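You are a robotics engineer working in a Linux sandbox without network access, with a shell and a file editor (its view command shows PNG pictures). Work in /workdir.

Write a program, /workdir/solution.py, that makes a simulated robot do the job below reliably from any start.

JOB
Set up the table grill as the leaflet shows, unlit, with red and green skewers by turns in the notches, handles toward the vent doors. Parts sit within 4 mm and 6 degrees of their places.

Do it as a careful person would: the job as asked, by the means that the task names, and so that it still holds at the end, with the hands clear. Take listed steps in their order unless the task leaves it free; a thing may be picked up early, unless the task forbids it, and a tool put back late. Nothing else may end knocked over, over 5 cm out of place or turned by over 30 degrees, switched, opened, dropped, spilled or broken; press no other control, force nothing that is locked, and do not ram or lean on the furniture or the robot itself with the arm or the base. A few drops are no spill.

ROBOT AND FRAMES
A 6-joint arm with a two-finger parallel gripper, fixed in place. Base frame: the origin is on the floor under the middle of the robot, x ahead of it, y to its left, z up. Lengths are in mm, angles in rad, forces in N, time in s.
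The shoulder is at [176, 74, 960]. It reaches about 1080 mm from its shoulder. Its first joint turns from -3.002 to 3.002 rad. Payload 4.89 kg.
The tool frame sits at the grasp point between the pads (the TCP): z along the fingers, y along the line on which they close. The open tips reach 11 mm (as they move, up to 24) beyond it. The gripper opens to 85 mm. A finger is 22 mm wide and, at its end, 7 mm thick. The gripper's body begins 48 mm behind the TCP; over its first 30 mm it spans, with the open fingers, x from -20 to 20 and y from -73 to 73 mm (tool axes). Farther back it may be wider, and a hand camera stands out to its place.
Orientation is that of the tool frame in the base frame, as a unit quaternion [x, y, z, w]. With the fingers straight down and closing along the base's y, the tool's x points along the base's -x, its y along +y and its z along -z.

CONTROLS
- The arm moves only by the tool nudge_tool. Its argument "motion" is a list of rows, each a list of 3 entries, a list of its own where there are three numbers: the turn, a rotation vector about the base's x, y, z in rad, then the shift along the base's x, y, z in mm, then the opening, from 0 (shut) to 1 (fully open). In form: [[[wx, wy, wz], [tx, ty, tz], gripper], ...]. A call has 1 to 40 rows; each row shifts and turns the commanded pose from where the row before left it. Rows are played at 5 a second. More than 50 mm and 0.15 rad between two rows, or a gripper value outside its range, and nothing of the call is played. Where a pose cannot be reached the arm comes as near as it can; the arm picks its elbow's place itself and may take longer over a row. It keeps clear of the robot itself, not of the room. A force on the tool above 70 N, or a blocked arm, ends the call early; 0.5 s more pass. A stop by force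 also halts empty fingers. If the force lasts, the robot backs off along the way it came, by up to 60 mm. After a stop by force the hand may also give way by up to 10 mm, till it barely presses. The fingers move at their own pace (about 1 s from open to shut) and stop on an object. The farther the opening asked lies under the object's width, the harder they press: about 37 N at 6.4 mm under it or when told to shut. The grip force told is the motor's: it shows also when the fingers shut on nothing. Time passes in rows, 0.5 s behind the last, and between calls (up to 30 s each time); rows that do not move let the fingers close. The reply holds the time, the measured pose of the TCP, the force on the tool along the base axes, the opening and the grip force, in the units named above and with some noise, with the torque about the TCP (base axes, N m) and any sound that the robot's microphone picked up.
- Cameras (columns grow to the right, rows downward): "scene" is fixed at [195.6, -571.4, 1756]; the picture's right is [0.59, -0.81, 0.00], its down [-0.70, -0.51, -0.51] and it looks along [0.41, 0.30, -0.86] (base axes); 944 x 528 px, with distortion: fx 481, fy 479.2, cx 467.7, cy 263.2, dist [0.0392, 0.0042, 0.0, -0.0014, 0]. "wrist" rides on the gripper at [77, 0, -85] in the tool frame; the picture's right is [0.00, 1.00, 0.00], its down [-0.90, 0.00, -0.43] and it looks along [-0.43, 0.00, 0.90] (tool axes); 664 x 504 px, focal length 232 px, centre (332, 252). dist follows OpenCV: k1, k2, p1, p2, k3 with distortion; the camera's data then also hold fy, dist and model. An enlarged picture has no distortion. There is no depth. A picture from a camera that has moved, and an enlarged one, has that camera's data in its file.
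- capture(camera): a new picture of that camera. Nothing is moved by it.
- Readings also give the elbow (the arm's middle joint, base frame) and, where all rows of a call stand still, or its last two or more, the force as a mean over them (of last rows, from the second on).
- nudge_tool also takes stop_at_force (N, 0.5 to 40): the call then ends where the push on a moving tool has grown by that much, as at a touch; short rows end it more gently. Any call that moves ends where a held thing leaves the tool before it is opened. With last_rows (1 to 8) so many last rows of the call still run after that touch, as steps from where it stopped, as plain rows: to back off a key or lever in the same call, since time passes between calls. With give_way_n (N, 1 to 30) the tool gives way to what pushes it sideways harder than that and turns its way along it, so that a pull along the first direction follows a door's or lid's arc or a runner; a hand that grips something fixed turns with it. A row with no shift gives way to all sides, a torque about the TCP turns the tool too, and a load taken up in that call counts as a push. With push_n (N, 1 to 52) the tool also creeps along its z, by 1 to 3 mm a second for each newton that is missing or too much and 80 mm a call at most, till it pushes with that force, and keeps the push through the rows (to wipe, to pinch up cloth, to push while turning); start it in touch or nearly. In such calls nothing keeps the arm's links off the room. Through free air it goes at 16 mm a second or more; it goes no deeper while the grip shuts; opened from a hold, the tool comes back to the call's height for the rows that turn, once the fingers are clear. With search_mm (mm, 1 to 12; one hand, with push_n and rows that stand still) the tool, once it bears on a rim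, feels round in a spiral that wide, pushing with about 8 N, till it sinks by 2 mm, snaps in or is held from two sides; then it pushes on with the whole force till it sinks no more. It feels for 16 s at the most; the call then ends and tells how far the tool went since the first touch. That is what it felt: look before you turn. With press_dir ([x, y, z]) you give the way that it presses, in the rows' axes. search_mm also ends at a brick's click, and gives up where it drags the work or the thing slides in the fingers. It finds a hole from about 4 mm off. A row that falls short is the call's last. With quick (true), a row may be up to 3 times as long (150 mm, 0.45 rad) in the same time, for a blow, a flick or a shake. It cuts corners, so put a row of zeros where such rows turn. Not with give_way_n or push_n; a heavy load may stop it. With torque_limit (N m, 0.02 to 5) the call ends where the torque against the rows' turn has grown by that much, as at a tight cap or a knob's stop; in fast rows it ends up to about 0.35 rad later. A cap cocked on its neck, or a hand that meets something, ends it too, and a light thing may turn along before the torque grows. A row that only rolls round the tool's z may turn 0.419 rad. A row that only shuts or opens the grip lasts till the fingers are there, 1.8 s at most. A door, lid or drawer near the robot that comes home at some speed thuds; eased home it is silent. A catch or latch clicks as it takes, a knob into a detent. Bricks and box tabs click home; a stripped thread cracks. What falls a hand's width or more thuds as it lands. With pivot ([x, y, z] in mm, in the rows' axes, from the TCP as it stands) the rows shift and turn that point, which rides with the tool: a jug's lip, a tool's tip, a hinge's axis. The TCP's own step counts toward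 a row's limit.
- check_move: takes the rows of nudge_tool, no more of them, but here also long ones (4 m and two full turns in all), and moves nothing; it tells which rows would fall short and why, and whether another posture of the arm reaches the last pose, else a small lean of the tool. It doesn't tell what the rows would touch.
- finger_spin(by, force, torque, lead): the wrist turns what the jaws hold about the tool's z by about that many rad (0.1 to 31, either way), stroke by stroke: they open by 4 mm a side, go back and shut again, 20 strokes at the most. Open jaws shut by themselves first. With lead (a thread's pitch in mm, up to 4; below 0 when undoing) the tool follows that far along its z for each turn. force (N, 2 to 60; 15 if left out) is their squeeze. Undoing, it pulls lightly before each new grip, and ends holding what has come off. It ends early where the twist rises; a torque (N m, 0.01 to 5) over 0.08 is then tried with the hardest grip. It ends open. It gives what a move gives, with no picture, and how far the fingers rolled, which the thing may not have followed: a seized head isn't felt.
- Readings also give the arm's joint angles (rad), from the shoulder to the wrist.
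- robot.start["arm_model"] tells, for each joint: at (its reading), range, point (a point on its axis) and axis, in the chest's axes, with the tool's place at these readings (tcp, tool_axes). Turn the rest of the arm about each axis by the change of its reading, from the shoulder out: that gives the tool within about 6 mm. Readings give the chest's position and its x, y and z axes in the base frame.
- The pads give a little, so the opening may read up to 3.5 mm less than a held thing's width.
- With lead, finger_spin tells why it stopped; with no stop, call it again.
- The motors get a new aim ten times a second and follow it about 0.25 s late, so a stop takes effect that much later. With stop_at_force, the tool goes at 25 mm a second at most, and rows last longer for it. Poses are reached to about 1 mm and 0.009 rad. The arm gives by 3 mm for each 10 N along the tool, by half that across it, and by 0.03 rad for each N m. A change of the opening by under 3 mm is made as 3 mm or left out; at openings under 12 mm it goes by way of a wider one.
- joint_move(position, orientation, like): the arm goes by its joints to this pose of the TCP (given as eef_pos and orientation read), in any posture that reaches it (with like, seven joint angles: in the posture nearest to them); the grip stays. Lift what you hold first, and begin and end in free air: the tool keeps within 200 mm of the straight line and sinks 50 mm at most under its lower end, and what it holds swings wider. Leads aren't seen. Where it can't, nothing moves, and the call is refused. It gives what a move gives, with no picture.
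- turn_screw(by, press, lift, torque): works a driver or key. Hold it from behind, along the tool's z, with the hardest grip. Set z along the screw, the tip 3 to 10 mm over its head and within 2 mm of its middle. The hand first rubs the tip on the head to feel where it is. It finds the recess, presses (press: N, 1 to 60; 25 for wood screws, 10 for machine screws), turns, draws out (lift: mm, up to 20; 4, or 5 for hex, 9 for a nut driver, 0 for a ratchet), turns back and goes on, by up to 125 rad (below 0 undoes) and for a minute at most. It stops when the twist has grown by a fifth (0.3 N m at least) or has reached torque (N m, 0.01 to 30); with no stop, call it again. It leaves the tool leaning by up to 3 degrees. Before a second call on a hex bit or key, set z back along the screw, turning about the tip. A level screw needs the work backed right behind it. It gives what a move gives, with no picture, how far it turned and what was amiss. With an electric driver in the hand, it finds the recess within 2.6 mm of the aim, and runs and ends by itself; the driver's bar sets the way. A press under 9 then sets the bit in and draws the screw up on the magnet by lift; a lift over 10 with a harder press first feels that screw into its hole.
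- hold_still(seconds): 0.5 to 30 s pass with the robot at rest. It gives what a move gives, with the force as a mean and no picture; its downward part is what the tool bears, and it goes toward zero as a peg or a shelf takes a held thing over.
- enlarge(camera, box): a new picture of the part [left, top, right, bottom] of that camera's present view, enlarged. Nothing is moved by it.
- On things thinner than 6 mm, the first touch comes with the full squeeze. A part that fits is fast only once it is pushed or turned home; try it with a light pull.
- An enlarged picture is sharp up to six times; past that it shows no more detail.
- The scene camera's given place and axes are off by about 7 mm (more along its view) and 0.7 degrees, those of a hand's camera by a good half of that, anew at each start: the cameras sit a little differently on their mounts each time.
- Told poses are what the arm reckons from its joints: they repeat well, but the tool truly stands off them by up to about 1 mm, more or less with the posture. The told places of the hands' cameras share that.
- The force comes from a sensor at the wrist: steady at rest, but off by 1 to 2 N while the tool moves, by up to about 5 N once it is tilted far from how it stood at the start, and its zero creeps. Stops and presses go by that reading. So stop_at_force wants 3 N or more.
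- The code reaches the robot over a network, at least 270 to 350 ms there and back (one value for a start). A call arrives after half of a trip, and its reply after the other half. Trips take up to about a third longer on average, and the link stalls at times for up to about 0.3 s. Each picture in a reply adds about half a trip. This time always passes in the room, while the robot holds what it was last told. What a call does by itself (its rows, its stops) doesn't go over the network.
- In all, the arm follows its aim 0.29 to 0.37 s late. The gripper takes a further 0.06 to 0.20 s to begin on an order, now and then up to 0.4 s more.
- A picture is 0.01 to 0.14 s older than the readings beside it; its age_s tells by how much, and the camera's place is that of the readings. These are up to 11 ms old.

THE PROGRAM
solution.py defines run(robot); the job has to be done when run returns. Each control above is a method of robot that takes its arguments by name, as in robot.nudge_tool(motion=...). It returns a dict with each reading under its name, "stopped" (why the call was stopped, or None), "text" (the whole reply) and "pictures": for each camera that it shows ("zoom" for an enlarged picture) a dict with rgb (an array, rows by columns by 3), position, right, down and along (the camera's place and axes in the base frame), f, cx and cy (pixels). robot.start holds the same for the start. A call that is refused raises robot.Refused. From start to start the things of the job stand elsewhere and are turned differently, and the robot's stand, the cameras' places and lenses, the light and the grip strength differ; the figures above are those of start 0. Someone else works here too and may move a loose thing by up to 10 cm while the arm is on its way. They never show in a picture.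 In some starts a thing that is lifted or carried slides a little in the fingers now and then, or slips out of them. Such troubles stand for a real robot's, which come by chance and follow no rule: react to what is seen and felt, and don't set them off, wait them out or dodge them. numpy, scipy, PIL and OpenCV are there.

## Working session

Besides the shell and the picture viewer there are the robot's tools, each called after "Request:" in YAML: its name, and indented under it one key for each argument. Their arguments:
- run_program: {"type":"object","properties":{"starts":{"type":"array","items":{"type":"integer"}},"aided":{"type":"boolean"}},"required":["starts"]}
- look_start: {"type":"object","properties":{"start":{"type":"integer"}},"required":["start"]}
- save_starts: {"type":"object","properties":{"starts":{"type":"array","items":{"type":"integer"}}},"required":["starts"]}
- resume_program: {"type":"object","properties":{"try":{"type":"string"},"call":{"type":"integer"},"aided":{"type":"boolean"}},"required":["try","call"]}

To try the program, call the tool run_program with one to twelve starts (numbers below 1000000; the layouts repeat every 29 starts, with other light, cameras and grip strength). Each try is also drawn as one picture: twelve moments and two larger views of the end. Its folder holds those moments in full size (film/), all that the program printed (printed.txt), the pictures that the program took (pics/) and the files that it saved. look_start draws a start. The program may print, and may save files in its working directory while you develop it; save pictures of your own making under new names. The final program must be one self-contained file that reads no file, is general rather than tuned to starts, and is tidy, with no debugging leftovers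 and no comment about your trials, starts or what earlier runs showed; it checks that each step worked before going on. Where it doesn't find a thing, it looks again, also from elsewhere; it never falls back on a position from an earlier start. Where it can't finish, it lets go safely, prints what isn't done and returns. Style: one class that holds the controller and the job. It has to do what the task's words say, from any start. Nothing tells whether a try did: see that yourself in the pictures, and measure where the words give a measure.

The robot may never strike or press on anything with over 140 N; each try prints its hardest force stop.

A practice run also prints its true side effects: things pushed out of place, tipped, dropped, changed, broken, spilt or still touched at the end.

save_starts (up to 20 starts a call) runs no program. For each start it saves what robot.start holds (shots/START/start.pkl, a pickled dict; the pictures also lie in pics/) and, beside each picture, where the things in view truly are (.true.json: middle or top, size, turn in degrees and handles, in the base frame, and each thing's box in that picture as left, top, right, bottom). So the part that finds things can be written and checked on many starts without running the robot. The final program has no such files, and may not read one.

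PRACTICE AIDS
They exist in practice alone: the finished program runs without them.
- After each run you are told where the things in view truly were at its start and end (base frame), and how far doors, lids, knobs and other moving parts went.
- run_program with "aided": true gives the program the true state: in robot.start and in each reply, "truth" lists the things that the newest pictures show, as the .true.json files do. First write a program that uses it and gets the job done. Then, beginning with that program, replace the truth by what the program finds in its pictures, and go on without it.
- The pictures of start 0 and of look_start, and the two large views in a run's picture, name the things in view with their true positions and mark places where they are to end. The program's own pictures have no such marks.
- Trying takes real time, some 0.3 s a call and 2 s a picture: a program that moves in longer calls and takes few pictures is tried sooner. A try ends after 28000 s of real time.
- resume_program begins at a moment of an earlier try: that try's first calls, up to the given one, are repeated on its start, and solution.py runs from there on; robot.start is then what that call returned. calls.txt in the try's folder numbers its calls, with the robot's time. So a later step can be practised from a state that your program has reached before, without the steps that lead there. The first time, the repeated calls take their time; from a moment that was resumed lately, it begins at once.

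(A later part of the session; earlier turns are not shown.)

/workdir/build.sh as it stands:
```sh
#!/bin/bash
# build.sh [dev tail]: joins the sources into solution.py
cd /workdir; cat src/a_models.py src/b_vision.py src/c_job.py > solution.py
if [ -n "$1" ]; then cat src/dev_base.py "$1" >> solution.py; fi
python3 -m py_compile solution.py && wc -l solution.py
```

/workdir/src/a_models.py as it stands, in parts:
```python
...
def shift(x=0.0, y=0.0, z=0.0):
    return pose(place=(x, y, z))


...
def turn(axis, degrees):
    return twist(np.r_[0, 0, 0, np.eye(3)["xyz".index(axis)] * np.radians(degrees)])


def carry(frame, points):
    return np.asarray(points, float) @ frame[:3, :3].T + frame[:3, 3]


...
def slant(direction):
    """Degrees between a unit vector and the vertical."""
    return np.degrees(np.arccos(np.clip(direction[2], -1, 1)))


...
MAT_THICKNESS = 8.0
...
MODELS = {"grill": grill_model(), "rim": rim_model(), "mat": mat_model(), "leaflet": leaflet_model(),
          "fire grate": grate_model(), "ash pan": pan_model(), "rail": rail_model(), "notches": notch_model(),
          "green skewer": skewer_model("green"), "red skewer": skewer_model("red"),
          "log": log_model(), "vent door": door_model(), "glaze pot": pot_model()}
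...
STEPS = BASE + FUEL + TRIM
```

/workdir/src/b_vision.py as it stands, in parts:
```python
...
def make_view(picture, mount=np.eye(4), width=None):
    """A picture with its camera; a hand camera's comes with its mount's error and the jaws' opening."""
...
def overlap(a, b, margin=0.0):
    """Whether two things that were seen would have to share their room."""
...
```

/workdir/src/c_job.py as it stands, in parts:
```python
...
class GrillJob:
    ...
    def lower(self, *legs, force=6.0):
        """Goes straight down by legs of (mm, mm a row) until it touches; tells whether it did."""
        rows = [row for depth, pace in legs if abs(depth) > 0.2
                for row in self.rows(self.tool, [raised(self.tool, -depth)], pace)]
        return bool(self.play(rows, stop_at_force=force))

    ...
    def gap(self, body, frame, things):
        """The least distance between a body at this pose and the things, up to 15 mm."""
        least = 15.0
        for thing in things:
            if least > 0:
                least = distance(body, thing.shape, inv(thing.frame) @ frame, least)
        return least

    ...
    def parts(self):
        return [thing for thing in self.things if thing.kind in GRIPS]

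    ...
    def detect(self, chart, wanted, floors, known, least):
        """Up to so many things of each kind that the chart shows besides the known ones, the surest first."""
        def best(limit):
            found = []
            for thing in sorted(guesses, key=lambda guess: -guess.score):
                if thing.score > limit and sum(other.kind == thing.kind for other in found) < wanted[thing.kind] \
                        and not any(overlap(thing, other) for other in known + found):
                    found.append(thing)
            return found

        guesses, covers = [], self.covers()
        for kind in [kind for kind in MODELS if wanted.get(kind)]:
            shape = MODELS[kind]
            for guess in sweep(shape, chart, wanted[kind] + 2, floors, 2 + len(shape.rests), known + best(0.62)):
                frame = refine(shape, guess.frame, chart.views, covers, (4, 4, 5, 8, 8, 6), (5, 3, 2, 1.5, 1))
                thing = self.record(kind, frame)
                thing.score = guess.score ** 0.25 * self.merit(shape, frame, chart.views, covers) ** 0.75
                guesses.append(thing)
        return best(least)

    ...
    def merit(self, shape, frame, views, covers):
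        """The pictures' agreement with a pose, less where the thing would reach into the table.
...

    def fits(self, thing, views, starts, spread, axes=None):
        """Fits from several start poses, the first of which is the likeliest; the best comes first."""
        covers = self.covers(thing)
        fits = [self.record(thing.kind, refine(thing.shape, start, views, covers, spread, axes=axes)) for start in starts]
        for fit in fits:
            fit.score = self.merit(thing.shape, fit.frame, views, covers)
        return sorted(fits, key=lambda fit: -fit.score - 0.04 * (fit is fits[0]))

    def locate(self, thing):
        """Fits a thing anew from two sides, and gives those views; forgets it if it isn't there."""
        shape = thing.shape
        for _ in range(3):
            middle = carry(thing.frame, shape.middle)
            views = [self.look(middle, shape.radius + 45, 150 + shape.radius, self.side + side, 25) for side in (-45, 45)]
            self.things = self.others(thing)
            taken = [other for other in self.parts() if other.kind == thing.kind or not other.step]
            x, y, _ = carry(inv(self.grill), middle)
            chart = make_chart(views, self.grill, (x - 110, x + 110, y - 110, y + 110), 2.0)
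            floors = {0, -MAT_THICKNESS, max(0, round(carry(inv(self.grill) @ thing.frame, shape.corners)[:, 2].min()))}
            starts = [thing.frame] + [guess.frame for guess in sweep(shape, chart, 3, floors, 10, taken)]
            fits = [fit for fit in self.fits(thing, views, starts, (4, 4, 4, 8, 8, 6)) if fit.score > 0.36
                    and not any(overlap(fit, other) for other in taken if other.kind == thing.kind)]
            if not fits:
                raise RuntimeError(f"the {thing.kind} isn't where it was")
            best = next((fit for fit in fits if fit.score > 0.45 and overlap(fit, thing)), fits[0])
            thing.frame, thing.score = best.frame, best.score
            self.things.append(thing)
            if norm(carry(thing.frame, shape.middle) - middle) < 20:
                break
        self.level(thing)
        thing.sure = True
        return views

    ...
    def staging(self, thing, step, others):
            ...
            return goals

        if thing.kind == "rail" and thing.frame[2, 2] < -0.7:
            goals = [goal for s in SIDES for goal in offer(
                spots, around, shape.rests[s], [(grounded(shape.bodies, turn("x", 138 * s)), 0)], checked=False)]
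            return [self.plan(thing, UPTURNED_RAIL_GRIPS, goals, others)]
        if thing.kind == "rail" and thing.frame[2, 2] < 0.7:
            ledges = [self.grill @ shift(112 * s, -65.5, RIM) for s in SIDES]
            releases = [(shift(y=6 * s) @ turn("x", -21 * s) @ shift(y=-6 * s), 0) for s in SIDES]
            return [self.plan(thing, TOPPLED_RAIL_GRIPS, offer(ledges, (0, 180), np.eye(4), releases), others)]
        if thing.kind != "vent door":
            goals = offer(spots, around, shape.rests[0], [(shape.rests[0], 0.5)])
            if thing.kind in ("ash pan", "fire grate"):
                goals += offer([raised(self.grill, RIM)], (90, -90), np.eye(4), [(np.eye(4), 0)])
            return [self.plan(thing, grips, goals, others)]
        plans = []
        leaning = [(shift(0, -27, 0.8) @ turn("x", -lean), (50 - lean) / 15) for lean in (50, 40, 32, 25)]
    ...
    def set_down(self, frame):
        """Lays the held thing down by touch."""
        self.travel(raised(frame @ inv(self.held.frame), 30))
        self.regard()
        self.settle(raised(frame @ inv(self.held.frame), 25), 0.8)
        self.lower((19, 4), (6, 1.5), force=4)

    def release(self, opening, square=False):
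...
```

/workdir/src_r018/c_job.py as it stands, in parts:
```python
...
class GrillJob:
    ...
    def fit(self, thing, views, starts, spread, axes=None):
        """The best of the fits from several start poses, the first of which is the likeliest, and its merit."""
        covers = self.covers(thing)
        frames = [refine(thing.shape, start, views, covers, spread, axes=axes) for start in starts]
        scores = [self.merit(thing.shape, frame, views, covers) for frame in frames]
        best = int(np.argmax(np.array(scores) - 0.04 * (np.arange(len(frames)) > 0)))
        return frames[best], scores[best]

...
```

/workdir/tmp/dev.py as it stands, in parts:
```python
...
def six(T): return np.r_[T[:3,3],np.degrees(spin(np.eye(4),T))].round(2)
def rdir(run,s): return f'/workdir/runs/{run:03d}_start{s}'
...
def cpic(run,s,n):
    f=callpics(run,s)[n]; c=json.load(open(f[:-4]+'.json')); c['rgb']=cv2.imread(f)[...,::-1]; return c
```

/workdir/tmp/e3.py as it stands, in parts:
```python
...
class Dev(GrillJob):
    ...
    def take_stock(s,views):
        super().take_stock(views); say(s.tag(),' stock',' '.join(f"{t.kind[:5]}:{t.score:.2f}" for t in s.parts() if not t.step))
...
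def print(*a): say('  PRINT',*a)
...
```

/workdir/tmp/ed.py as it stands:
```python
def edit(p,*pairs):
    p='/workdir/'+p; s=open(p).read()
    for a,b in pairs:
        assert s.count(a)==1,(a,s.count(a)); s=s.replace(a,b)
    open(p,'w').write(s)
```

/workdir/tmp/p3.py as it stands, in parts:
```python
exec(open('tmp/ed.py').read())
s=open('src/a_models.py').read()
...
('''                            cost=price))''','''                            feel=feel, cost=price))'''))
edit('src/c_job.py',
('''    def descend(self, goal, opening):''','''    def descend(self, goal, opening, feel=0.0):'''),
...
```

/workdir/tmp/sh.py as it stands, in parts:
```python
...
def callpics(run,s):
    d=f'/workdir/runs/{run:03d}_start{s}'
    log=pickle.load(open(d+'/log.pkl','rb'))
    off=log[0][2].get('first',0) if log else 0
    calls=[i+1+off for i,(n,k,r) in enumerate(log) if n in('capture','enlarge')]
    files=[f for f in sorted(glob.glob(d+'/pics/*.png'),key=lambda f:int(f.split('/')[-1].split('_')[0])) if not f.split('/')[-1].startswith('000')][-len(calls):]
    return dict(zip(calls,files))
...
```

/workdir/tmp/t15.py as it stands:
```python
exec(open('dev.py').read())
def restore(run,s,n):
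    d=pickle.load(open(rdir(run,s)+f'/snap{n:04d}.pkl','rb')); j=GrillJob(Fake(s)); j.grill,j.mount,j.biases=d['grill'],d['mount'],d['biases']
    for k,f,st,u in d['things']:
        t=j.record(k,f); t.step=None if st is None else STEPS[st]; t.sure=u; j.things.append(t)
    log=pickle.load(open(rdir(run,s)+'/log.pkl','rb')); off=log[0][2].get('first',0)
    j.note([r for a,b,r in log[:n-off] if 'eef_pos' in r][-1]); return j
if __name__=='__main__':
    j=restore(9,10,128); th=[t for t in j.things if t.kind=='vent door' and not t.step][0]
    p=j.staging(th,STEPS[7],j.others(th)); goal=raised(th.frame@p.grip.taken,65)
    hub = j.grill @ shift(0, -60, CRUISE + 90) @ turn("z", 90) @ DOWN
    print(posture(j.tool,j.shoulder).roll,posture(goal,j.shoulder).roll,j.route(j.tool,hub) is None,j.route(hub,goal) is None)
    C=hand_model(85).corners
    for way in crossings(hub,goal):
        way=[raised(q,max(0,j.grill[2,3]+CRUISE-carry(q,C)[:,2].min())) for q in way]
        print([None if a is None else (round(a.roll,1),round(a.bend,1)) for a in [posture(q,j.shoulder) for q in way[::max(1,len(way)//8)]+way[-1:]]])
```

```bash
cd /workdir && cat > tmp/p1.py <<'E'
exec(open('tmp/ed.py').read())
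edit('src/c_job.py',
('''                thing.score = guess.score ** 0.25 * self.merit(shape, frame, chart.views, covers) ** 0.75
''','''                thing.score = guess.score ** 0.25 * self.merit(shape, frame, chart.views, covers) ** 0.75
                thing.score *= self.footing(thing)
'''),
('''    def fits(self, thing, views, starts, spread, axes=None):
''','''    def footing(self, thing):
        """1 for a thing that rests on something, less if it would hover or reach into the grill."""
        height = carry(thing.frame, thing.shape.corners)[:, 2].min() - self.grill[2, 3] + MAT_THICKNESS
        hover = min(height, self.gap(thing.shape, thing.frame, self.things))
        clash = -self.gap(thing.shape, thing.frame, self.things[:1])
        return np.interp(max(hover, clash), (5, 9), (1, 0.4))

    def fits(self, thing, views, starts, spread, axes=None):
'''),
('''            fits = [fit for fit in self.fits(thing, views, starts, (4, 4, 4, 8, 8, 6)) if fit.score > 0.36
                    and not any(overlap(fit, other) for other in taken if other.kind == thing.kind)]
''','''            fits = [fit for fit in self.fits(thing, views, starts, (4, 4, 4, 8, 8, 6))
                    if fit.score * self.footing(fit) > 0.36
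                    and not any(overlap(fit, other) for other in taken if other.kind == thing.kind)]
'''),
('''        """Lays the held thing down by touch."""
''','''        """Lays the held thing down by touch. A rail must bear on its edge before it is let go."""
'''),
('''        self.lower((19, 4), (6, 1.5), force=4)
''','''        self.lower((19, 4), (11 if self.held.thing.kind == "rail" else 6, 1.5), force=4)
'''),
('''turn("x", -21 * s)''','''turn("x", -19 * s)'''),
)
E
python3 tmp/p1.py; cat tmp/t33.py | head -30; cat tmp/t26.py | head -30
```

```text
exec(open('t15.py').read().split("if __name__")[0])
import resource
def survey(run,s,snap,calls):
    j=restore(run,s,snap); V=[make_view(cpic(run,s,n),j.mount,85) for n in calls]; t=time.time(); j.take_stock(V)
    print(run,s,round(time.time()-t,1),'s',[(t.kind[:3],round(float(t.score),2),int(t.sure))+((six(inv(j.grill)@t.frame)[:3].round().tolist(),round(slant(t.frame[:3,2]))) if t.kind=='rail' else ()) for t in j.parts() if not t.step and t.kind in('rail','fire grate')],len(j.parts()))
    return j
if __name__=='__main__':
    for run,s,snap,a,b in ((22,75,353,354,364),(22,75,672,673,682),(22,62,12,13,22),(22,64,12,13,22),(22,72,12,13,22),(22,76,12,13,22),(21,71,12,13,22)):
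        survey(run,s,snap,[n for n in callpics(run,s) if a<=n<=b])
    print(resource.getrusage(resource.RUSAGE_SELF).ru_maxrss/1024)
exec(open('t15.py').read().split("if __name__")[0])
import glob
def last(run,s,k=-1): return restore(run,s,int(sorted(glob.glob(rdir(run,s)+'/snap*'))[k][-8:-4]))
if __name__=='__main__':
  for s in (42,44,38,34):
    j=last(20,s); print('==',s,[ (t.kind[:4],six(inv(j.grill)@t.frame)[[0,1,5]].round().tolist()) for t in j.things if t.kind in('mat','rail','glaze pot','vent door') and not t.step])
    for th in [t for t in j.things if t.kind=='vent door' and not t.step]:
        oth=j.others(th); F=th.frame
        print(' door',six(inv(j.grill)@F),[p and round(p.cost,1) for p in j.staging(th,STEPS[7],oth)],bool(j.seating(th,STEPS[7],oth)))
        rows=[]
        for g in EDGE_GRIPS[0]:
            tool=F@g.taken; st=j.strain(tool,80)
            if st==np.inf: continue
            w=j.leeway(tool,g.width,oth,(10,7,4.5,3),(0,12,30,60))
            if w.room<=0: continue
            hand=hand_model(round(w.opening)); own=[round(j.gap(hand,raised(tool,h),[th]),1) for h in (0,10,20,35)]
            rows.append((round(min(w.room,j.room(tool,g.width,oth)+1,1.6*min(own)),1),round(slant(-tool[:3,2])),round(g.cost,1),round(w.room,1),w.opening,round(j.room(tool,g.width,oth),1),min(own)))
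        print('  ',len(rows),sorted(rows)[::-1][:5])
```

```bash
cd /workdir && ./build.sh && cd tmp && cat dev.py | head -20 | cut -c1-200; cat > t38.py <<'E'
exec(open('t15.py').read().split("if __name__")[0])
import glob
def survey(run,s,snap,calls):
    j=restore(run,s,snap); V=[make_view(cpic(run,s,n),j.mount,85) for n in calls]; j.take_stock(V)
    L=[t for t in j.parts() if not t.step]
    print(run,s,len(j.parts()),'min foot',min([round(float(j.footing(t)),2) for t in L]),'min score',round(min(t.score for t in L),2),[(six(inv(j.grill)@t.frame)[:3].round().tolist(),round(slant(t.frame[:3,2])),round(t.score,2)) for t in L if t.kind=='rail'])
for run,ss in ((22,(58,60,62,64,65,66,68,70,72,75,76)),(24,(87,94,98,104))):
  for s in ss:
    n=int(sorted(glob.glob(rdir(run,s)+'/snap*'))[0][-8:-4]); survey(run,s,n,[c for c in callpics(run,s) if n<c<=n+10])
E
OMP_NUM_THREADS=1 python3 t38.py
```

```text
1617 solution.py
import sys, glob, json, pickle, time
exec(open('/workdir/src/a_models.py').read()); exec(open('/workdir/src/b_vision.py').read())
from mont import mont
np.set_printoptions(suppress=True,precision=2,linewidth=170)
def pic(run,n):
    f=glob.glob(f'/workdir/runs/{run:03d}_*/pics/{n:03d}_*.png')[0]
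    c=json.load(open(f[:-4]+'.json')); c['rgb']=cv2.imread(f)[...,::-1]; return c
def overlay(view,items,covers=()):
    im=(255*(view.rgb[...,::-1]/255)**.7).astype(np.uint8).copy()
    for it in items:
        shape,frame=it[:2]; col=it[2] if len(it)>2 else (0,255,0)
        pts,_,ok=outline(shape.edges,frame,view.camera[:3,3]); pts=pts[ok]
        for u in project(view,pts[in_sight(view,pts,[(shape.solid,frame,.6),*covers])]):
            cv2.circle(im,tuple((u*16).astype(int)),14,col,-1,cv2.LINE_AA,4)
    return im
def true_grill(s):
    g=json.load(open(f'/workdir/shots/{s}/pics/000_scene.true.json'))['things'][0]
    return shift(*g['centre'][:2],748)@turn('z',g['yaw'])@shift(0,-25,0)
def six(T): return np.r_[T[:3,3],np.degrees(spin(np.eye(4),T))].round(2)
def rdir(run,s): return f'/workdir/runs/{run:03d}_start{s}'
22 58 17 min foot 1.0 min score 0.58 [([0.0, -128.0, -0.0], 0, np.float64(0.87)), ([0.0, -168.0, -0.0], 0, np.float64(0.85))]
22 60 17 min foot 1.0 min score 0.43 [([0.0, -169.0, -0.0], 0, np.float64(0.86)), ([-0.0, -127.0, -0.0], 0, np.float64(0.83))]
22 62 17 min foot 1.0 min score 0.55 [([-24.0, -126.0, -0.0], 0, np.float64(0.86)), ([-0.0, -168.0, -0.0], 0, np.float64(0.86))]
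22 64 17 min foot 1.0 min score 0.5 [([-0.0, -128.0, -0.0], 0, np.float64(0.67)), ([38.0, -184.0, -0.0], 0, np.float64(0.65))]
22 65 17 min foot 1.0 min score 0.67 [([-0.0, -128.0, -0.0], 0, np.float64(0.89)), ([-0.0, -169.0, -0.0], 0, np.float64(0.88))]
22 66 17 min foot 1.0 min score 0.61 [([-0.0, -169.0, -0.0], 0, np.float64(0.83)), ([-0.0, -128.0, -0.0], 0, np.float64(0.81))]
22 68 16 min foot 1.0 min score 0.51 [([0.0, -169.0, -0.0], 0, np.float64(0.78)), ([0.0, -127.0, -0.0], 0, np.float64(0.77))]
22 70 17 min foot 1.0 min score 0.62 [([-0.0, -169.0, -0.0], 0, np.float64(0.86)), ([-0.0, -127.0, -0.0], 0, np.float64(0.83))]
22 72 17 min foot 1.0 min score 0.43 [([-0.0, -168.0, -0.0], 0, np.float64(0.88)), ([38.0, -126.0, -0.0], 0, np.float64(0.84))]
22 75 17 min foot 1.0 min score 0.61 [([0.0, -168.0, -0.0], 0, np.float64(0.85)), ([0.0, -128.0, -0.0], 0, np.float64(0.85))]
22 76 17 min foot 1.0 min score 0.6 [([0.0, -169.0, -0.0], 0, np.float64(0.88)), ([0.0, -128.0, -0.0], 0, np.float64(0.87))]
24 87 17 min foot 1.0 min score 0.67 [([0.0, -128.0, -0.0], 0, np.float64(0.86)), ([0.0, -168.0, -0.0], 0, np.float64(0.84))]
24 94 17 min foot 1.0 min score 0.65 [([-0.0, -168.0, -0.0], 0, np.float64(0.88)), ([-0.0, -128.0, -0.0], 0, np.float64(0.87))]
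24 98 17 min foot 1.0 min score 0.64 [([-0.0, -127.0, -0.0], 0, np.float64(0.87)), ([-13.0, -182.0, -0.0], 0, np.float64(0.87))]
24 104 17 min foot 1.0 min score 0.62 [([0.0, -169.0, -0.0], 0, np.float64(0.84)), ([0.0, -127.0, -0.0], 0, np.float64(0.83))]
```

```bash
cd /workdir && ./build.sh tmp/e2.py && OMP_NUM_THREADS=1 python3 tmp/mock.py 16 0 7 2>&1 | tail -3; ./build.sh tmp/e3.py
```

```text
1726 solution.py
0 done 17 sim 797 cpu 27
7 done 17 sim 854 cpu 35
1749 solution.py
```

Request:
run_program:
  starts: [87,94,98,104]
  aided: true

```text
start 87: the program ran to its end; ended at 1202 s after 568 calls; force stops 0; side effects: none; picture: runs/025_start87/film.png
truly, at the start (base frame, mm): table grill middle [721.0, -339.0, 803.0], turned -135.0 degrees; ash pan middle [1051.0, -77.0, 759.0], turned 168.0 degrees; fire grate middle [891.0, -170.0, 759.0], turned -45.0 degrees; glaze pot middle [751.0, -55.0, 774.0], turned -132.0 degrees; charcoal log middle [467.0, -368.0, 761.0], turned 177.0 degrees; charcoal log middle [422.0, -413.0, 761.0], turned 177.0 degrees; charcoal log middle [376.0, -458.0, 761.0], turned 177.0 degrees; charcoal log middle [331.0, -503.0, 761.0], turned 177.0 degrees; vent door middle [877.0, 108.0, 747.0], turned -161.0 degrees; vent door middle [857.0, 11.0, 753.0], turned -135.0 degrees; notched rail middle [585.0, -203.0, 759.0], turned -135.0 degrees; notched rail middle [613.0, -231.0, 759.0], turned -135.0 degrees; tuna skewer middle [647.0, -501.0, 758.0], turned -131.0 degrees; leek skewer middle [504.0, -573.0, 758.0], turned -135.0 degrees; tuna skewer middle [572.0, -505.0, 758.0], turned -135.0 degrees; leek skewer middle [470.0, -607.0, 758.0], turned -135.0 degrees
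truly, at the end (base frame, mm): table grill middle [721.0, -339.0, 803.0], turned -135.0 degrees; ash pan middle [704.0, -322.0, 787.0], turned 45.0 degrees; fire grate middle [703.0, -322.0, 809.0], turned -135.0 degrees; glaze pot middle [780.0, -398.0, 840.0], turned 179.0 degrees; charcoal log middle [760.0, -295.0, 816.0], turned 125.0 degrees; charcoal log middle [676.0, -377.0, 816.0], turned 125.0 degrees; charcoal log middle [730.0, -266.0, 816.0], turned 125.0 degrees; charcoal log middle [648.0, -349.0, 816.0], turned 125.0 degrees; vent door middle [682.0, -215.0, 800.0], turned -135.0 degrees; vent door middle [597.0, -301.0, 800.0], turned -135.0 degrees; notched rail middle [737.0, -354.0, 859.0], turned -135.0 degrees; notched rail middle [671.0, -288.0, 859.0], turned -135.0 degrees; tuna skewer middle [648.0, -347.0, 864.0], turned -135.0 degrees; leek skewer middle [729.0, -265.0, 864.0], turned -135.0 degrees; tuna skewer middle [755.0, -238.0, 864.0], turned -135.0 degrees; leek skewer middle [676.0, -320.0, 864.0], turned -135.0 degrees

start 94: the program ran to its end; ended at 1654 s after 727 calls; force stops 0; side effects: none; picture: runs/025_start94/film.png
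truly, at the start (base frame, mm): table grill middle [483.0, 654.0, 803.0], turned -45.0 degrees; ash pan middle [195.0, 986.0, 759.0], turned 72.0 degrees; fire grate middle [372.0, 841.0, 759.0], turned -137.0 degrees; glaze pot middle [165.0, 653.0, 770.0], turned 64.0 degrees; charcoal log middle [511.0, 399.0, 761.0], turned -111.0 degrees; charcoal log middle [556.0, 354.0, 761.0], turned -111.0 degrees; charcoal log middle [602.0, 309.0, 761.0], turned -111.0 degrees; charcoal log middle [647.0, 263.0, 761.0], turned -111.0 degrees; vent door middle [123.0, 742.0, 760.0], turned -140.0 degrees; vent door middle [253.0, 690.0, 753.0], turned -103.0 degrees; notched rail middle [347.0, 518.0, 759.0], turned -45.0 degrees; notched rail middle [375.0, 546.0, 759.0], turned -45.0 degrees; tuna skewer middle [615.0, 538.0, 758.0], turned -45.0 degrees; leek skewer middle [717.0, 436.0, 758.0], turned -45.0 degrees; tuna skewer middle [640.0, 494.0, 758.0], turned -37.0 degrees; leek skewer middle [796.0, 444.0, 758.0], turned 126.0 degrees
truly, at the end (base frame, mm): table grill middle [483.0, 654.0, 803.0], turned -45.0 degrees; ash pan middle [466.0, 636.0, 787.0], turned -45.0 degrees; fire grate middle [466.0, 636.0, 809.0], turned -45.0 degrees; glaze pot middle [543.0, 713.0, 840.0], turned 44.0 degrees; charcoal log middle [441.0, 691.0, 816.0], turned -130.0 degrees; charcoal log middle [521.0, 610.0, 816.0], turned -130.0 degrees; charcoal log middle [411.0, 663.0, 816.0], turned -130.0 degrees; charcoal log middle [492.0, 581.0, 816.0], turned -130.0 degrees; vent door middle [444.0, 530.0, 800.0], turned -45.0 degrees; vent door middle [360.0, 615.0, 800.0], turned -45.0 degrees; notched rail middle [499.0, 669.0, 859.0], turned -45.0 degrees; notched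 rail middle [433.0, 604.0, 859.0], turned 135.0 degrees; tuna skewer middle [491.0, 581.0, 864.0], turned -45.0 degrees; leek skewer middle [410.0, 661.0, 864.0], turned -45.0 degrees; tuna skewer middle [383.0, 688.0, 864.0], turned -45.0 degrees; leek skewer middle [518.0, 554.0, 864.0], turned -45.0 degrees

start 98: the program ran to its end; ended at 1341 s after 596 calls; force stops 0; side effects: none; picture: runs/025_start98/film.png
truly, at the start (base frame, mm): table grill middle [623.0, -436.0, 803.0], turned -135.0 degrees; ash pan middle [921.0, -138.0, 759.0], turned 127.0 degrees; fire grate middle [792.0, -266.0, 759.0], turned -45.0 degrees; glaze pot middle [645.0, -193.0, 774.0], turned 153.0 degrees; charcoal log middle [368.0, -465.0, 761.0], turned -165.0 degrees; charcoal log middle [323.0, -511.0, 761.0], turned -165.0 degrees; charcoal log middle [278.0, -556.0, 761.0], turned -165.0 degrees; charcoal log middle [233.0, -602.0, 761.0], turned -165.0 degrees; vent door middle [750.0, -5.0, 747.0], turned -102.0 degrees; vent door middle [749.0, -86.0, 761.0], turned -34.0 degrees; notched rail middle [485.0, -281.0, 759.0], turned 39.0 degrees; notched rail middle [514.0, -329.0, 759.0], turned -135.0 degrees; tuna skewer middle [508.0, -569.0, 758.0], turned -135.0 degrees; leek skewer middle [406.0, -671.0, 758.0], turned -135.0 degrees; tuna skewer middle [474.0, -603.0, 758.0], turned -135.0 degrees; leek skewer middle [372.0, -705.0, 758.0], turned -135.0 degrees
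truly, at the end (base frame, mm): table grill middle [623.0, -436.0, 803.0], turned -135.0 degrees; ash pan middle [605.0, -419.0, 787.0], turned 45.0 degrees; fire grate middle [605.0, -420.0, 809.0], turned -135.0 degrees; glaze pot middle [682.0, -495.0, 840.0], turned 144.0 degrees; charcoal log middle [661.0, -392.0, 816.0], turned 108.0 degrees; charcoal log middle [578.0, -474.0, 816.0], turned 108.0 degrees; charcoal log middle [632.0, -364.0, 816.0], turned 108.0 degrees; charcoal log middle [550.0, -446.0, 816.0], turned 108.0 degrees; vent door middle [499.0, -398.0, 800.0], turned -135.0 degrees; vent door middle [583.0, -313.0, 800.0], turned -135.0 degrees; notched rail middle [639.0, -452.0, 859.0], turned -135.0 degrees; notched rail middle [572.0, -386.0, 859.0], turned -135.0 degrees; tuna skewer middle [550.0, -444.0, 864.0], turned -134.0 degrees; leek skewer middle [630.0, -363.0, 864.0], turned -134.0 degrees; tuna skewer middle [656.0, -336.0, 864.0], turned -134.0 degrees; leek skewer middle [576.0, -417.0, 864.0], turned -134.0 degrees

start 104: the program ran to its end; ended at 1414 s after 646 calls; force stops 0; side effects: none; picture: runs/025_start104/film.png
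truly, at the start (base frame, mm): table grill middle [675.0, -398.0, 803.0], turned -138.0 degrees; ash pan middle [1010.0, -219.0, 759.0], turned 133.0 degrees; fire grate middle [854.0, -238.0, 759.0], turned -48.0 degrees; glaze pot middle [704.0, -162.0, 774.0], turned 117.0 degrees; charcoal log middle [420.0, -413.0, 761.0], turned 166.0 degrees; charcoal log middle [372.0, -455.0, 761.0], turned 166.0 degrees; charcoal log middle [324.0, -498.0, 761.0], turned 166.0 degrees; charcoal log middle [277.0, -541.0, 761.0], turned 166.0 degrees; vent door middle [797.0, 9.0, 750.0], turned -3.0 degrees; vent door middle [750.0, -70.0, 755.0], turned 112.0 degrees; notched rail middle [547.0, -254.0, 759.0], turned -138.0 degrees; notched rail middle [573.0, -284.0, 759.0], turned -138.0 degrees; tuna skewer middle [553.0, -524.0, 758.0], turned -138.0 degrees; leek skewer middle [482.0, -659.0, 758.0], turned -129.0 degrees; tuna skewer middle [517.0, -556.0, 758.0], turned -138.0 degrees; leek skewer middle [410.0, -652.0, 758.0], turned -138.0 degrees
truly, at the end (base frame, mm): table grill middle [675.0, -398.0, 803.0], turned -138.0 degrees; ash pan middle [659.0, -379.0, 787.0], turned 42.0 degrees; fire grate middle [659.0, -380.0, 809.0], turned -138.0 degrees; glaze pot middle [731.0, -460.0, 840.0], turned 101.0 degrees; charcoal log middle [716.0, -355.0, 816.0], turned 131.0 degrees; charcoal log middle [630.0, -434.0, 816.0], turned 131.0 degrees; charcoal log middle [689.0, -325.0, 816.0], turned 131.0 degrees; charcoal log middle [602.0, -403.0, 816.0], turned 131.0 degrees; vent door middle [643.0, -272.0, 800.0], turned -138.0 degrees; vent door middle [554.0, -352.0, 801.0], turned -138.0 degrees; notched rail middle [690.0, -414.0, 859.0],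 turned -138.0 degrees; notched rail middle [628.0, -345.0, 859.0], turned -138.0 degrees; tuna skewer middle [602.0, -402.0, 864.0], turned -138.0 degrees; leek skewer middle [687.0, -325.0, 864.0], turned -138.0 degrees; tuna skewer middle [715.0, -300.0, 864.0], turned -138.0 degrees; leek skewer middle [630.0, -377.0, 864.0], turned -138.0 degrees
```

```bash
cd /workdir && for s in 87 94 98 104; do echo == $s; sed -n '/TOPPLE/,$p' runs/025_start$s/dev.txt | cut -c1-230 | grep  "SETBACK\|FLIP\|VERDICT\|locate\|INSTALL rail\|PRINT The\|PRINT Not" | grep -v INSTALL | cut -c1-200| head -30; done
```

```text
== 87
[309 t681]  locate [-236.38  -23.56   10.01   90.11  -52.33  -42.79] 0.6
FLIP True
[355 t781]  locate [-205.26   50.2     6.24   80.54  -47.56  -47.24] 0.61
[376 t832]  locate [111.4  -65.32 109.96   0.82  -0.11  -0.08] 0.78
[508 t1078]  locate [164.46 109.1   10.     0.     0.     3.91] 0.69
[519 t1109]  locate [160.53 107.27  10.     0.     0.    32.47] 0.75
  PRINT The grill is set up.
VERDICT ash 0.5 | fir 0.9 | log 1.3 | log 0.9 | log 0.9 | log 0.9 | ven 0.3 t4 | ven 1.3 | rai 0.7 | rai 0.7 | gla 0.7 | red 1.9 | gre 1.6 | red ? | gre 1.3 | red 1.1 | gre ?
== 94
[434 t1040]  locate [   8.81 -182.24   19.91    0.15  178.74   16.26] 0.46
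[448 t1079]  locate [  -0.   -132.57    7.      0.58  132.04 -122.25] 0.65
[494 t1185]  locate [-110.03  -63.89  110.     -0.48   -1.8   179.73] 0.77
[522 t1238]  locate [-224.74 -194.59   -3.33    8.36   16.89 -129.4 ] 0.71
[643 t1470]  locate [174.63  58.83  10.     0.    -0.     0.14] 0.68
[654 t1502]  locate [168.56  55.89  10.     0.    -0.    31.54] 0.77
[695 t1582]  locate [ 340.68   68.98   10.      0.      0.   -179.74] 0.7
  PRINT The grill is set up.
VERDICT ash 0.7 | fir 0.9 | log 2.4[2.1, 1.0, -0.5] | log 0.6 | log 0.9 | log 0.8 | ven 1.0 | ven 0.4 t4 | rai 0.7 | rai 0.4 | gla 1.5 | red 1.3 | gre 1.4 | red ? | gre ? | red 1.0 | gre 1.1
== 98
[297 t683]  locate [-335.8    73.15    5.44   81.07  -46.84  -46.71] 0.74
FLIP True
[340 t798]  locate [ 111.4   -65.82  131.65 -178.49    0.14    0.15] 0.48
[386 t905]  locate [-354.36   58.58    5.66  -80.7    47.98  -47.71] 0.61
[407 t960]  locate [111.94 -64.9  109.31   2.94  -0.    -0.03] 0.83
[539 t1216]  locate [174.67  59.43  10.     0.     0.     0.18] 0.69
[550 t1248]  locate [168.87  55.94  10.     0.     0.    31.77] 0.81
  PRINT The grill is set up.
VERDICT ash 0.3 | fir 1.4 | log 1.1 | log 0.6 | log 0.8 | log 0.6 | ven 0.9 | ven 1.0 | rai 1.2 | rai 0.1 | gla 1.1 | red 1.4 | gre 1.0 | red ? | gre 1.1 | red 1.1 | gre ?
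== 104
[328 t724]  locate [-236.99   70.68    5.94   80.74  -46.93  -46.73] 0.61
FLIP True
[383 t849]  locate [ 534.44 -248.     21.15 -121.44  115.78  -19.73] 0.45
[383 t849]    SETBACK the rail isn't where it was
[409 t922]  locate [ 112.83  -66.58  131.62 -179.02    0.06    0.3 ] 0.46
[430 t978]  locate [-259.23   59.78    7.53  -85.     50.14  -46.35] 0.7
[451 t1030]  locate [112.11 -64.16 109.63   1.88  -0.09  -0.21] 0.82
[585 t1286]  locate [174.88  58.76  10.     0.    -0.     0.21] 0.69
[596 t1318]  locate [168.64  56.38  10.    -0.    -0.    31.82] 0.8
  PRINT The grill is set up.
VERDICT ash 0.4 | fir 1.1 | log 1.1 | log 1.8 | log 0.9 | log 0.5 | ven 0.6 | ven 1.0 | rai 0.4 | rai 0.7 | gla 1.2 | red 1.0 | gre 1.0 | red ? | gre 1.5 | red 1.2 | gre ?
```

```bash
cd /workdir && cut -c1-170 runs/025_start94/dev.txt | grep -v "grill 0\.\|regard\|stock\|approach\|lower\|picked" | awk '/INSTALL vent/{f=1} f' | head -60
```

```text
[235 t507] INSTALL vent door [-60.  -80.2]
[239 t519]  locate [-164.56  -97.12    1.08   56.15  -31.91  -51.12] 0.82
[243 t531]  locate [-290.53 -170.95   22.7    69.85  -71.56  -75.5 ] 0.82
[243 t531]  plan c3.0 w56 lean 37/65 roll 1.6/0.2 in 7.0 out 5.0@66 lift 0 at [-164.56  -97.12    1.08]
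[259 t588] INSTALL vent door [-60.  -80.2]
[263 t597]  locate [ 311.33 -135.83    2.34  -81.58   46.4   -46.84] 0.85
[263 t597]  plan c2.0 w16 lean 55/36 roll 0.2/0.1 in 6.2 out 5.0@26 lift 0 at [ 311.33 -135.83    2.34]
[289 t649]  seated vent door 1 True 0.68 [ 0.24  0.92  0.63  2.2   0.01 -0.06]
[289 t649] INSTALL vent door [ 60.  -80.2]
[289 t649]  plan c3.8 w54 lean 49/70 roll 0.6/0.1 in 10.0 out 5.0@64 lift 0 at [-290.53 -170.95   22.7 ]
[305 t696] INSTALL vent door [ 60.  -80.2]
[313 t717]  locate [ 317.95 -170.98    1.15   25.14  -73.9  -123.51] 0.84
[313 t717]  plan c2.9 w56 lean 46/55 roll -0.7/-0.3 in 10.0 out 5.0@66 lift 0 at [ 317.95 -170.98    1.15]
[329 t764] INSTALL vent door [ 60.  -80.2]
[333 t774]  locate [ 240.77  -94.55    1.35    0.68 -125.42  128.18] 0.83
[333 t774]  plan c3.2 w16 lean 47/43 roll 2.8/-0.0 in 7.5 out 5.0@26 lift 0 at [240.77 -94.55   1.35]
[340 t797]    SETBACK the fingers didn't get the vent door
  PRINT Setback: the fingers didn't get the vent door
[340 t797] INSTALL vent door [ 60.  -80.2]
[349 t824]  locate [ 300.35  -91.16    1.87    0.69  127.02 -127.34] 0.81
[349 t824]  plan c3.2 w16 lean 48/43 roll 2.7/-0.0 in 7.5 out 5.0@26 lift 0 at [300.35 -91.16   1.87]
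    [359] stopped: stopped in row 37: the held thing left the tool; the commanded pose is now the measured one [2.2, -1.1, -0.4] [0.14, 0.23, 0.13]
    [359] heard: thud
[359 t859]    SETBACK the vent door slipped out of the fingers
  PRINT Setback: the vent door slipped out of the fingers
[359 t859] INSTALL vent door [ 60.  -80.2]
[374 t899]  locate [  97.12 -110.61    1.66   64.54   -0.21   -0.28] 0.61
[374 t899]  plan c15.4 w56 lean 5/2 roll -0.1/0.0 in 4.6 out 5.0@66 lift 0 at [  97.12 -110.61    1.66]
[392 t946] INSTALL vent door [ 60.  -80.2]
[396 t954]  locate [ 326.07 -143.63    2.03  -88.5    23.55  -23.83] 0.85
[396 t954]  plan c2.1 w16 lean 49/43 roll 0.0/-0.0 in 7.5 out 5.0@26 lift 0 at [ 326.07 -143.63    2.03]
[422 t1003]  seated vent door 1 True 0.7 [ 0.26  1.12  0.67  2.6  -0.   -0.35]
[426 t1013]  locate [  -0.07 -168.09   -0.     -0.     -0.    179.97] 0.8
TOPPLE 0 False
[434 t1040]  locate [   8.81 -182.24   19.91    0.15  178.74   16.26] 0.46
TOPPLE 1 False
==== now right them
[434 t1040] INSTALL rail [ 0.  46.5]
[448 t1079]  locate [  -0.   -132.57    7.      0.58  132.04 -122.25] 0.65
[448 t1079]  plan c4.3 w12 lean 8/0 roll -1.5/-1.5 in 4.7 out 3.8@22 lift 0 at [  -0.1  -167.78   -0.  ]
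[472 t1125]  seated rail 1 True 0.8 [ 0.12 -0.02 -0.01  0.   -0.    0.2 ]
[472 t1125] INSTALL rail [  0.  -46.5]
[472 t1125]  plan c5.1 w22 lean 11/71 roll 1.6/-1.5 in 5.3 out 1.9@32 lift 0 at [  -0.   -132.57    7.  ]
[490 t1173] INSTALL rail [  0.  -46.5]
[494 t1185]  locate [-110.03  -63.89  110.     -0.48   -1.8   179.73] 0.77
[494 t1185]  plan c2.9 w12 lean 1/0 roll -1.4/-1.5 in 10.0 out 3.8@22 lift 0 at [-110.03  -63.89  110.  ]
[518 t1228]  seated rail 1 True 0.82 [-0.67 -0.66 -0.01  0.   -0.01 -0.21]
[518 t1228] INSTALL glaze pot [  0.  107.4]
[522 t1238]  locate [-224.74 -194.59   -3.33    8.36   16.89 -129.4 ] 0.71
[522 t1238]  plan c1.6 w46 lean 15/0 roll 0.1/0.0 in 10.0 out 5.0@56 lift 0 at [-224.74 -194.59   -3.33]
[548 t1288]  seated glaze pot 1 True 0.68 [-0.1   0.9   0.09  0.02 -0.01 -3.7 ]
[548 t1288] INSTALL red skewer [-95.   0.]
[548 t1288]  plan c2.2 w9 lean 0/0 roll -0.4/0.2 in 5.6 out 5.0@19 lift 0 at [221.38  44.89  10.  ]
[572 t1331]  seated red skewer 1 True 0.7 [ 0.38  0.42  0.01 -0.02 -0.   -0.52]
[572 t1331] INSTALL green skewer [-57.   0.]
[572 t1331]  plan c2.1 w9 lean 0/0 roll -0.4/0.1 in 6.0 out 5.0@19 lift 0 at [319.58  58.83  10.  ]
[593 t1369]  seated green skewer 1 True 0.69 [-0.3   0.19  0.03 -0.   -0.   -0.23]
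[593 t1369] INSTALL red skewer [-19.   0.]
[593 t1369]  plan c2.0 w9 lean 0/0 roll -0.3/0.1 in 6.0 out 5.0@19 lift 0 at [271.95  59.2   10.  ]
[617 t1412]  seated red skewer 1 True 0.66 [-0.01  1.38  0.02 -0.02  0.   -0.36]
```

```bash
cd /workdir && cp -r src src_r025 && ./build.sh && awk 'length>122{print FILENAME": "FNR": "length}' solution.py; python3 -m pyflakes solution.py 2>&1 | head; grep -n "truth\|pickle\|open(" solution.py; cat > tmp/chk.py <<'E'
"""chk.py: reads lines 'start | gx gy yaw | kind x y z yaw ; ...' and prints the errors against the seats"""
import sys,numpy as np
exec(open('/workdir/src/a_models.py').read())
K={'pan':'ash pan','grate':'fire grate','pot':'glaze pot','log':'log','door':'vent door','rail':'rail','red':'red skewer','green':'green skewer'}
for l in sys.stdin:
    if not l.strip(): continue
    s,g,ps=l.split('|'); gx,gy,yaw=map(float,g.split()); P=[]
    for p in ps.split(';'):
        w=p.split(); k=K[w[0]]; n=4 if w[0] not in('log','pot') else 3; v=list(map(float,w[1:]))
        P+=[(k,np.array(v[i:i+3]),v[i+3] if n==4 else yaw) for i in range(0,len(v),n)]
    G=shift(gx,gy,748)@turn('z',yaw)@shift(0,-25,0); out=[]; used=set()
    for k,c,y in P:
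        best=None
        for i,st in enumerate(STEPS):
            if st.kind!=k: continue
            want=carry(st.seat,MODELS[k].middle)
            if k=='log': want[1]=np.sign(want[1])*20
            d=norm(carry(inv(G),c)-want)
            if best is None or d<best[0]: best=(d,i)
        per=180 if k in('ash pan','fire grate','rail') else 360
        a=(y-yaw+per/2)%per-per/2; used.add(best[1]); out.append((k[:4],round(best[0],1),round(a)))
    print(s,'n',len(used),'max mm',max(o[1] for o in out),'max deg',max(abs(o[2]) for o in out),[o for o in out if o[1]>2.4 or abs(o[2])>2])
E
```

```text
1617 solution.py
python3.13: No module named pyflakes
```

Request:
run_program:
  starts: [19,20,21,22,23]

```text
start 19: the program ran to its end; ended at 955 s after 478 calls; force stops 0; side effects: none; picture: runs/026_start19/film.png
truly, at the start (base frame, mm): table grill middle [695.0, -296.0, 803.0], turned -135.0 degrees; ash pan middle [997.0, -4.0, 759.0], turned -63.0 degrees; fire grate middle [863.0, -126.0, 759.0], turned -45.0 degrees; glaze pot middle [705.0, -10.0, 774.0], turned -74.0 degrees; charcoal log middle [441.0, -327.0, 761.0], turned -155.0 degrees; charcoal log middle [396.0, -373.0, 761.0], turned -155.0 degrees; charcoal log middle [351.0, -419.0, 761.0], turned -155.0 degrees; charcoal log middle [306.0, -464.0, 761.0], turned -155.0 degrees; vent door middle [847.0, 167.0, 750.0], turned 64.0 degrees; vent door middle [773.0, 40.0, 775.0], turned -135.0 degrees; notched rail middle [557.0, -162.0, 759.0], turned -135.0 degrees; notched rail middle [586.0, -190.0, 759.0], turned -135.0 degrees; tuna skewer middle [595.0, -441.0, 758.0], turned 55.0 degrees; leek skewer middle [480.0, -533.0, 758.0], turned -135.0 degrees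; tuna skewer middle [547.0, -464.0, 758.0], turned -135.0 degrees; leek skewer middle [446.0, -567.0, 758.0], turned -135.0 degrees
truly, at the end (base frame, mm): table grill middle [695.0, -297.0, 803.0], turned -135.0 degrees; ash pan middle [677.0, -279.0, 787.0], turned -134.0 degrees; fire grate middle [678.0, -280.0, 809.0], turned -135.0 degrees; glaze pot middle [754.0, -355.0, 840.0], turned -113.0 degrees; charcoal log middle [733.0, -252.0, 816.0], turned 116.0 degrees; charcoal log middle [651.0, -336.0, 816.0], turned 116.0 degrees; charcoal log middle [705.0, -224.0, 816.0], turned 116.0 degrees; charcoal log middle [623.0, -306.0, 816.0], turned 116.0 degrees; vent door middle [570.0, -259.0, 800.0], turned -135.0 degrees; vent door middle [654.0, -173.0, 801.0], turned -135.0 degrees; notched rail middle [644.0, -247.0, 859.0], turned 46.0 degrees; notched rail middle [710.0, -311.0, 859.0], turned -135.0 degrees; tuna skewer middle [729.0, -197.0, 864.0], turned -134.0 degrees; leek skewer middle [702.0, -223.0, 864.0], turned -134.0 degrees; tuna skewer middle [675.0, -250.0, 864.0], turned -134.0 degrees; leek skewer middle [648.0, -277.0, 864.0], turned -134.0 degrees
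Setback: the fingers didn't get the rail
The grill is set up.

start 20: the program ran to its end; ended at 922 s after 452 calls; force stops 0; side effects: none; picture: runs/026_start20/film.png
truly, at the start (base frame, mm): table grill middle [587.0, -345.0, 803.0], turned -135.0 degrees; ash pan middle [937.0, -66.0, 759.0], turned 144.0 degrees; fire grate middle [820.0, -210.0, 759.0], turned -54.0 degrees; glaze pot middle [579.0, -91.0, 774.0], turned 22.0 degrees; charcoal log middle [333.0, -373.0, 761.0], turned 156.0 degrees; charcoal log middle [288.0, -418.0, 761.0], turned 156.0 degrees; charcoal log middle [243.0, -463.0, 761.0], turned 156.0 degrees; charcoal log middle [197.0, -509.0, 761.0], turned 156.0 degrees; vent door middle [733.0, 54.0, 775.0], turned -135.0 degrees; vent door middle [669.0, -9.0, 775.0], turned -135.0 degrees; notched rail middle [374.0, -230.0, 751.0], turned 45.0 degrees; notched rail middle [480.0, -237.0, 759.0], turned -135.0 degrees; tuna skewer middle [472.0, -477.0, 758.0], turned -135.0 degrees; leek skewer middle [370.0, -579.0, 758.0], turned -135.0 degrees; tuna skewer middle [438.0, -511.0, 758.0], turned -135.0 degrees; leek skewer middle [336.0, -613.0, 758.0], turned -135.0 degrees
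truly, at the end (base frame, mm): table grill middle [587.0, -345.0, 803.0], turned -135.0 degrees; ash pan middle [570.0, -327.0, 787.0], turned 45.0 degrees; fire grate middle [570.0, -328.0, 809.0], turned -135.0 degrees; glaze pot middle [646.0, -404.0, 840.0], turned 9.0 degrees; charcoal log middle [627.0, -299.0, 816.0], turned 139.0 degrees; charcoal log middle [543.0, -384.0, 816.0], turned 139.0 degrees; charcoal log middle [598.0, -272.0, 816.0], turned 139.0 degrees; charcoal log middle [514.0, -355.0, 816.0], turned 139.0 degrees; vent door middle [464.0, -306.0, 801.0], turned -135.0 degrees; vent door middle [548.0, -221.0, 800.0], turned -135.0 degrees; notched rail middle [537.0, -295.0, 859.0], turned 45.0 degrees; notched rail middle [602.0, -361.0, 859.0], turned -135.0 degrees; tuna skewer middle [515.0, -354.0, 864.0], turned -135.0 degrees; leek skewer middle [594.0, -272.0, 864.0], turned -135.0 degrees; tuna skewer middle [622.0, -246.0, 864.0], turned -135.0 degrees; leek skewer middle [541.0, -326.0, 864.0], turned -135.0 degrees
The grill is set up.

start 21: the program ran to its end; ended at 1009 s after 492 calls; force stops 0; side effects: none; picture: runs/026_start21/film.png
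truly, at the start (base frame, mm): table grill middle [704.0, 188.0, 803.0], turned -89.0 degrees; ash pan middle [683.0, 596.0, 759.0], turned 26.0 degrees; fire grate middle [701.0, 428.0, 759.0], turned 1.0 degrees; glaze pot middle [496.0, 370.0, 774.0], turned 163.0 degrees; charcoal log middle [547.0, -14.0, 761.0], turned -103.0 degrees; charcoal log middle [548.0, -78.0, 761.0], turned -103.0 degrees; charcoal log middle [548.0, -142.0, 761.0], turned -103.0 degrees; charcoal log middle [549.0, -206.0, 761.0], turned -103.0 degrees; vent door middle [485.0, 591.0, 750.0], turned 95.0 degrees; vent door middle [484.0, 480.0, 750.0], turned 79.0 degrees; notched rail middle [511.0, 186.0, 759.0], turned -89.0 degrees; notched rail middle [551.0, 186.0, 759.0], turned -89.0 degrees; tuna skewer middle [718.0, 13.0, 758.0], turned -89.0 degrees; leek skewer middle [720.0, -131.0, 758.0], turned -89.0 degrees; tuna skewer middle [785.0, -40.0, 758.0], turned -89.0 degrees; leek skewer middle [721.0, -179.0, 758.0], turned -89.0 degrees
truly, at the end (base frame, mm): table grill middle [704.0, 188.0, 803.0], turned -89.0 degrees; ash pan middle [679.0, 188.0, 787.0], turned 91.0 degrees; fire grate middle [679.0, 187.0, 809.0], turned -89.0 degrees; glaze pot middle [788.0, 189.0, 840.0], turned 130.0 degrees; charcoal log middle [699.0, 246.0, 816.0], turned 179.0 degrees; charcoal log middle [700.0, 130.0, 816.0], turned 179.0 degrees; charcoal log middle [659.0, 245.0, 816.0], turned 179.0 degrees; charcoal log middle [660.0, 128.0, 816.0], turned 179.0 degrees; vent door middle [590.0, 126.0, 800.0], turned -89.0 degrees; vent door middle [588.0, 246.0, 800.0], turned -89.0 degrees; notched rail middle [633.0, 187.0, 859.0], turned -89.0 degrees; notched rail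 middle [725.0, 189.0, 859.0], turned -89.0 degrees; tuna skewer middle [659.0, 130.0, 864.0], turned -89.0 degrees; leek skewer middle [657.0, 244.0, 864.0], turned -89.0 degrees; tuna skewer middle [655.0, 282.0, 864.0], turned -89.0 degrees; leek skewer middle [658.0, 168.0, 864.0], turned -89.0 degrees
The grill is set up.

start 22: the program ran to its end; ended at 1151 s after 541 calls; force stops 0; side effects: none; picture: runs/026_start22/film.png
truly, at the start (base frame, mm): table grill middle [580.0, -410.0, 803.0], turned -135.0 degrees; ash pan middle [894.0, -129.0, 759.0], turned 156.0 degrees; fire grate middle [750.0, -240.0, 759.0], turned -45.0 degrees; glaze pot middle [596.0, -121.0, 774.0], turned -157.0 degrees; charcoal log middle [325.0, -438.0, 761.0], turned -160.0 degrees; charcoal log middle [280.0, -484.0, 761.0], turned -160.0 degrees; charcoal log middle [235.0, -529.0, 761.0], turned -160.0 degrees; charcoal log middle [190.0, -574.0, 761.0], turned -160.0 degrees; vent door middle [731.0, 40.0, 750.0], turned -33.0 degrees; vent door middle [660.0, -53.0, 760.0], turned -179.0 degrees; notched rail middle [443.0, -274.0, 759.0], turned -135.0 degrees; notched rail middle [472.0, -302.0, 759.0], turned -135.0 degrees; tuna skewer middle [465.0, -542.0, 758.0], turned -135.0 degrees; leek skewer middle [363.0, -644.0, 758.0], turned -135.0 degrees; tuna skewer middle [431.0, -576.0, 758.0], turned -135.0 degrees; leek skewer middle [329.0, -678.0, 758.0], turned -135.0 degrees
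truly, at the end (base frame, mm): table grill middle [580.0, -410.0, 803.0], turned -135.0 degrees; ash pan middle [562.0, -393.0, 787.0], turned 45.0 degrees; fire grate middle [563.0, -392.0, 809.0], turned -135.0 degrees; glaze pot middle [639.0, -469.0, 840.0], turned -177.0 degrees; charcoal log middle [506.0, -420.0, 816.0], turned 144.0 degrees; charcoal log middle [589.0, -337.0, 816.0], turned 144.0 degrees; charcoal log middle [617.0, -367.0, 816.0], turned 144.0 degrees; charcoal log middle [536.0, -447.0, 816.0], turned 144.0 degrees; vent door middle [541.0, -285.0, 801.0], turned -135.0 degrees; vent door middle [456.0, -371.0, 800.0], turned -135.0 degrees; notched rail middle [529.0, -360.0, 859.0], turned -135.0 degrees; notched rail middle [594.0, -425.0, 859.0], turned -135.0 degrees; tuna skewer middle [507.0, -418.0, 864.0], turned -135.0 degrees; leek skewer middle [587.0, -337.0, 864.0], turned -135.0 degrees; tuna skewer middle [613.0, -309.0, 864.0], turned -135.0 degrees; leek skewer middle [533.0, -391.0, 864.0], turned -135.0 degrees
Setback: the fingers touched something on their way down
Setback: the green skewer slipped out of the fingers
The grill is set up.

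start 23: the program ran to its end; ended at 1036 s after 473 calls; force stops 0; side effects: none; picture: runs/026_start23/film.png
truly, at the start (base frame, mm): table grill middle [758.0, 121.0, 803.0], turned -88.0 degrees; ash pan middle [796.0, 535.0, 759.0], turned 174.0 degrees; fire grate middle [751.0, 361.0, 759.0], turned 2.0 degrees; glaze pot middle [563.0, 338.0, 774.0], turned 5.0 degrees; charcoal log middle [604.0, -83.0, 761.0], turned -124.0 degrees; charcoal log middle [606.0, -147.0, 761.0], turned -124.0 degrees; charcoal log middle [608.0, -211.0, 761.0], turned -124.0 degrees; charcoal log middle [610.0, -275.0, 761.0], turned -124.0 degrees; vent door middle [567.0, 501.0, 775.0], turned -88.0 degrees; vent door middle [569.0, 411.0, 775.0], turned -88.0 degrees; notched rail middle [565.0, 116.0, 759.0], turned -88.0 degrees; notched rail middle [605.0, 117.0, 759.0], turned -88.0 degrees; tuna skewer middle [775.0, -53.0, 758.0], turned -88.0 degrees; leek skewer middle [780.0, -197.0, 758.0], turned -88.0 degrees; tuna skewer middle [777.0, -101.0, 758.0], turned -88.0 degrees; leek skewer middle [781.0, -245.0, 758.0], turned -88.0 degrees
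truly, at the end (base frame, mm): table grill middle [758.0, 121.0, 803.0], turned -88.0 degrees; ash pan middle [733.0, 120.0, 787.0], turned 92.0 degrees; fire grate middle [734.0, 121.0, 809.0], turned -88.0 degrees; glaze pot middle [842.0, 124.0, 840.0], turned -29.0 degrees; charcoal log middle [752.0, 179.0, 816.0], turned 168.0 degrees; charcoal log middle [755.0, 62.0, 816.0], turned 168.0 degrees; charcoal log middle [711.0, 178.0, 816.0], turned 168.0 degrees; charcoal log middle [715.0, 61.0, 816.0], turned 168.0 degrees; vent door middle [645.0, 58.0, 800.0], turned -88.0 degrees; vent door middle [641.0, 177.0, 800.0], turned -88.0 degrees; notched rail middle [687.0, 119.0, 859.0], turned -88.0 degrees; notched rail middle [779.0, 122.0, 859.0], turned -88.0 degrees; tuna skewer middle [714.0, 63.0, 864.0], turned -88.0 degrees; leek skewer middle [709.0, 177.0, 864.0], turned -88.0 degrees; tuna skewer middle [708.0, 215.0, 864.0], turned -88.0 degrees; leek skewer middle [712.0, 101.0, 864.0], turned -88.0 degrees
The grill is set up.
```

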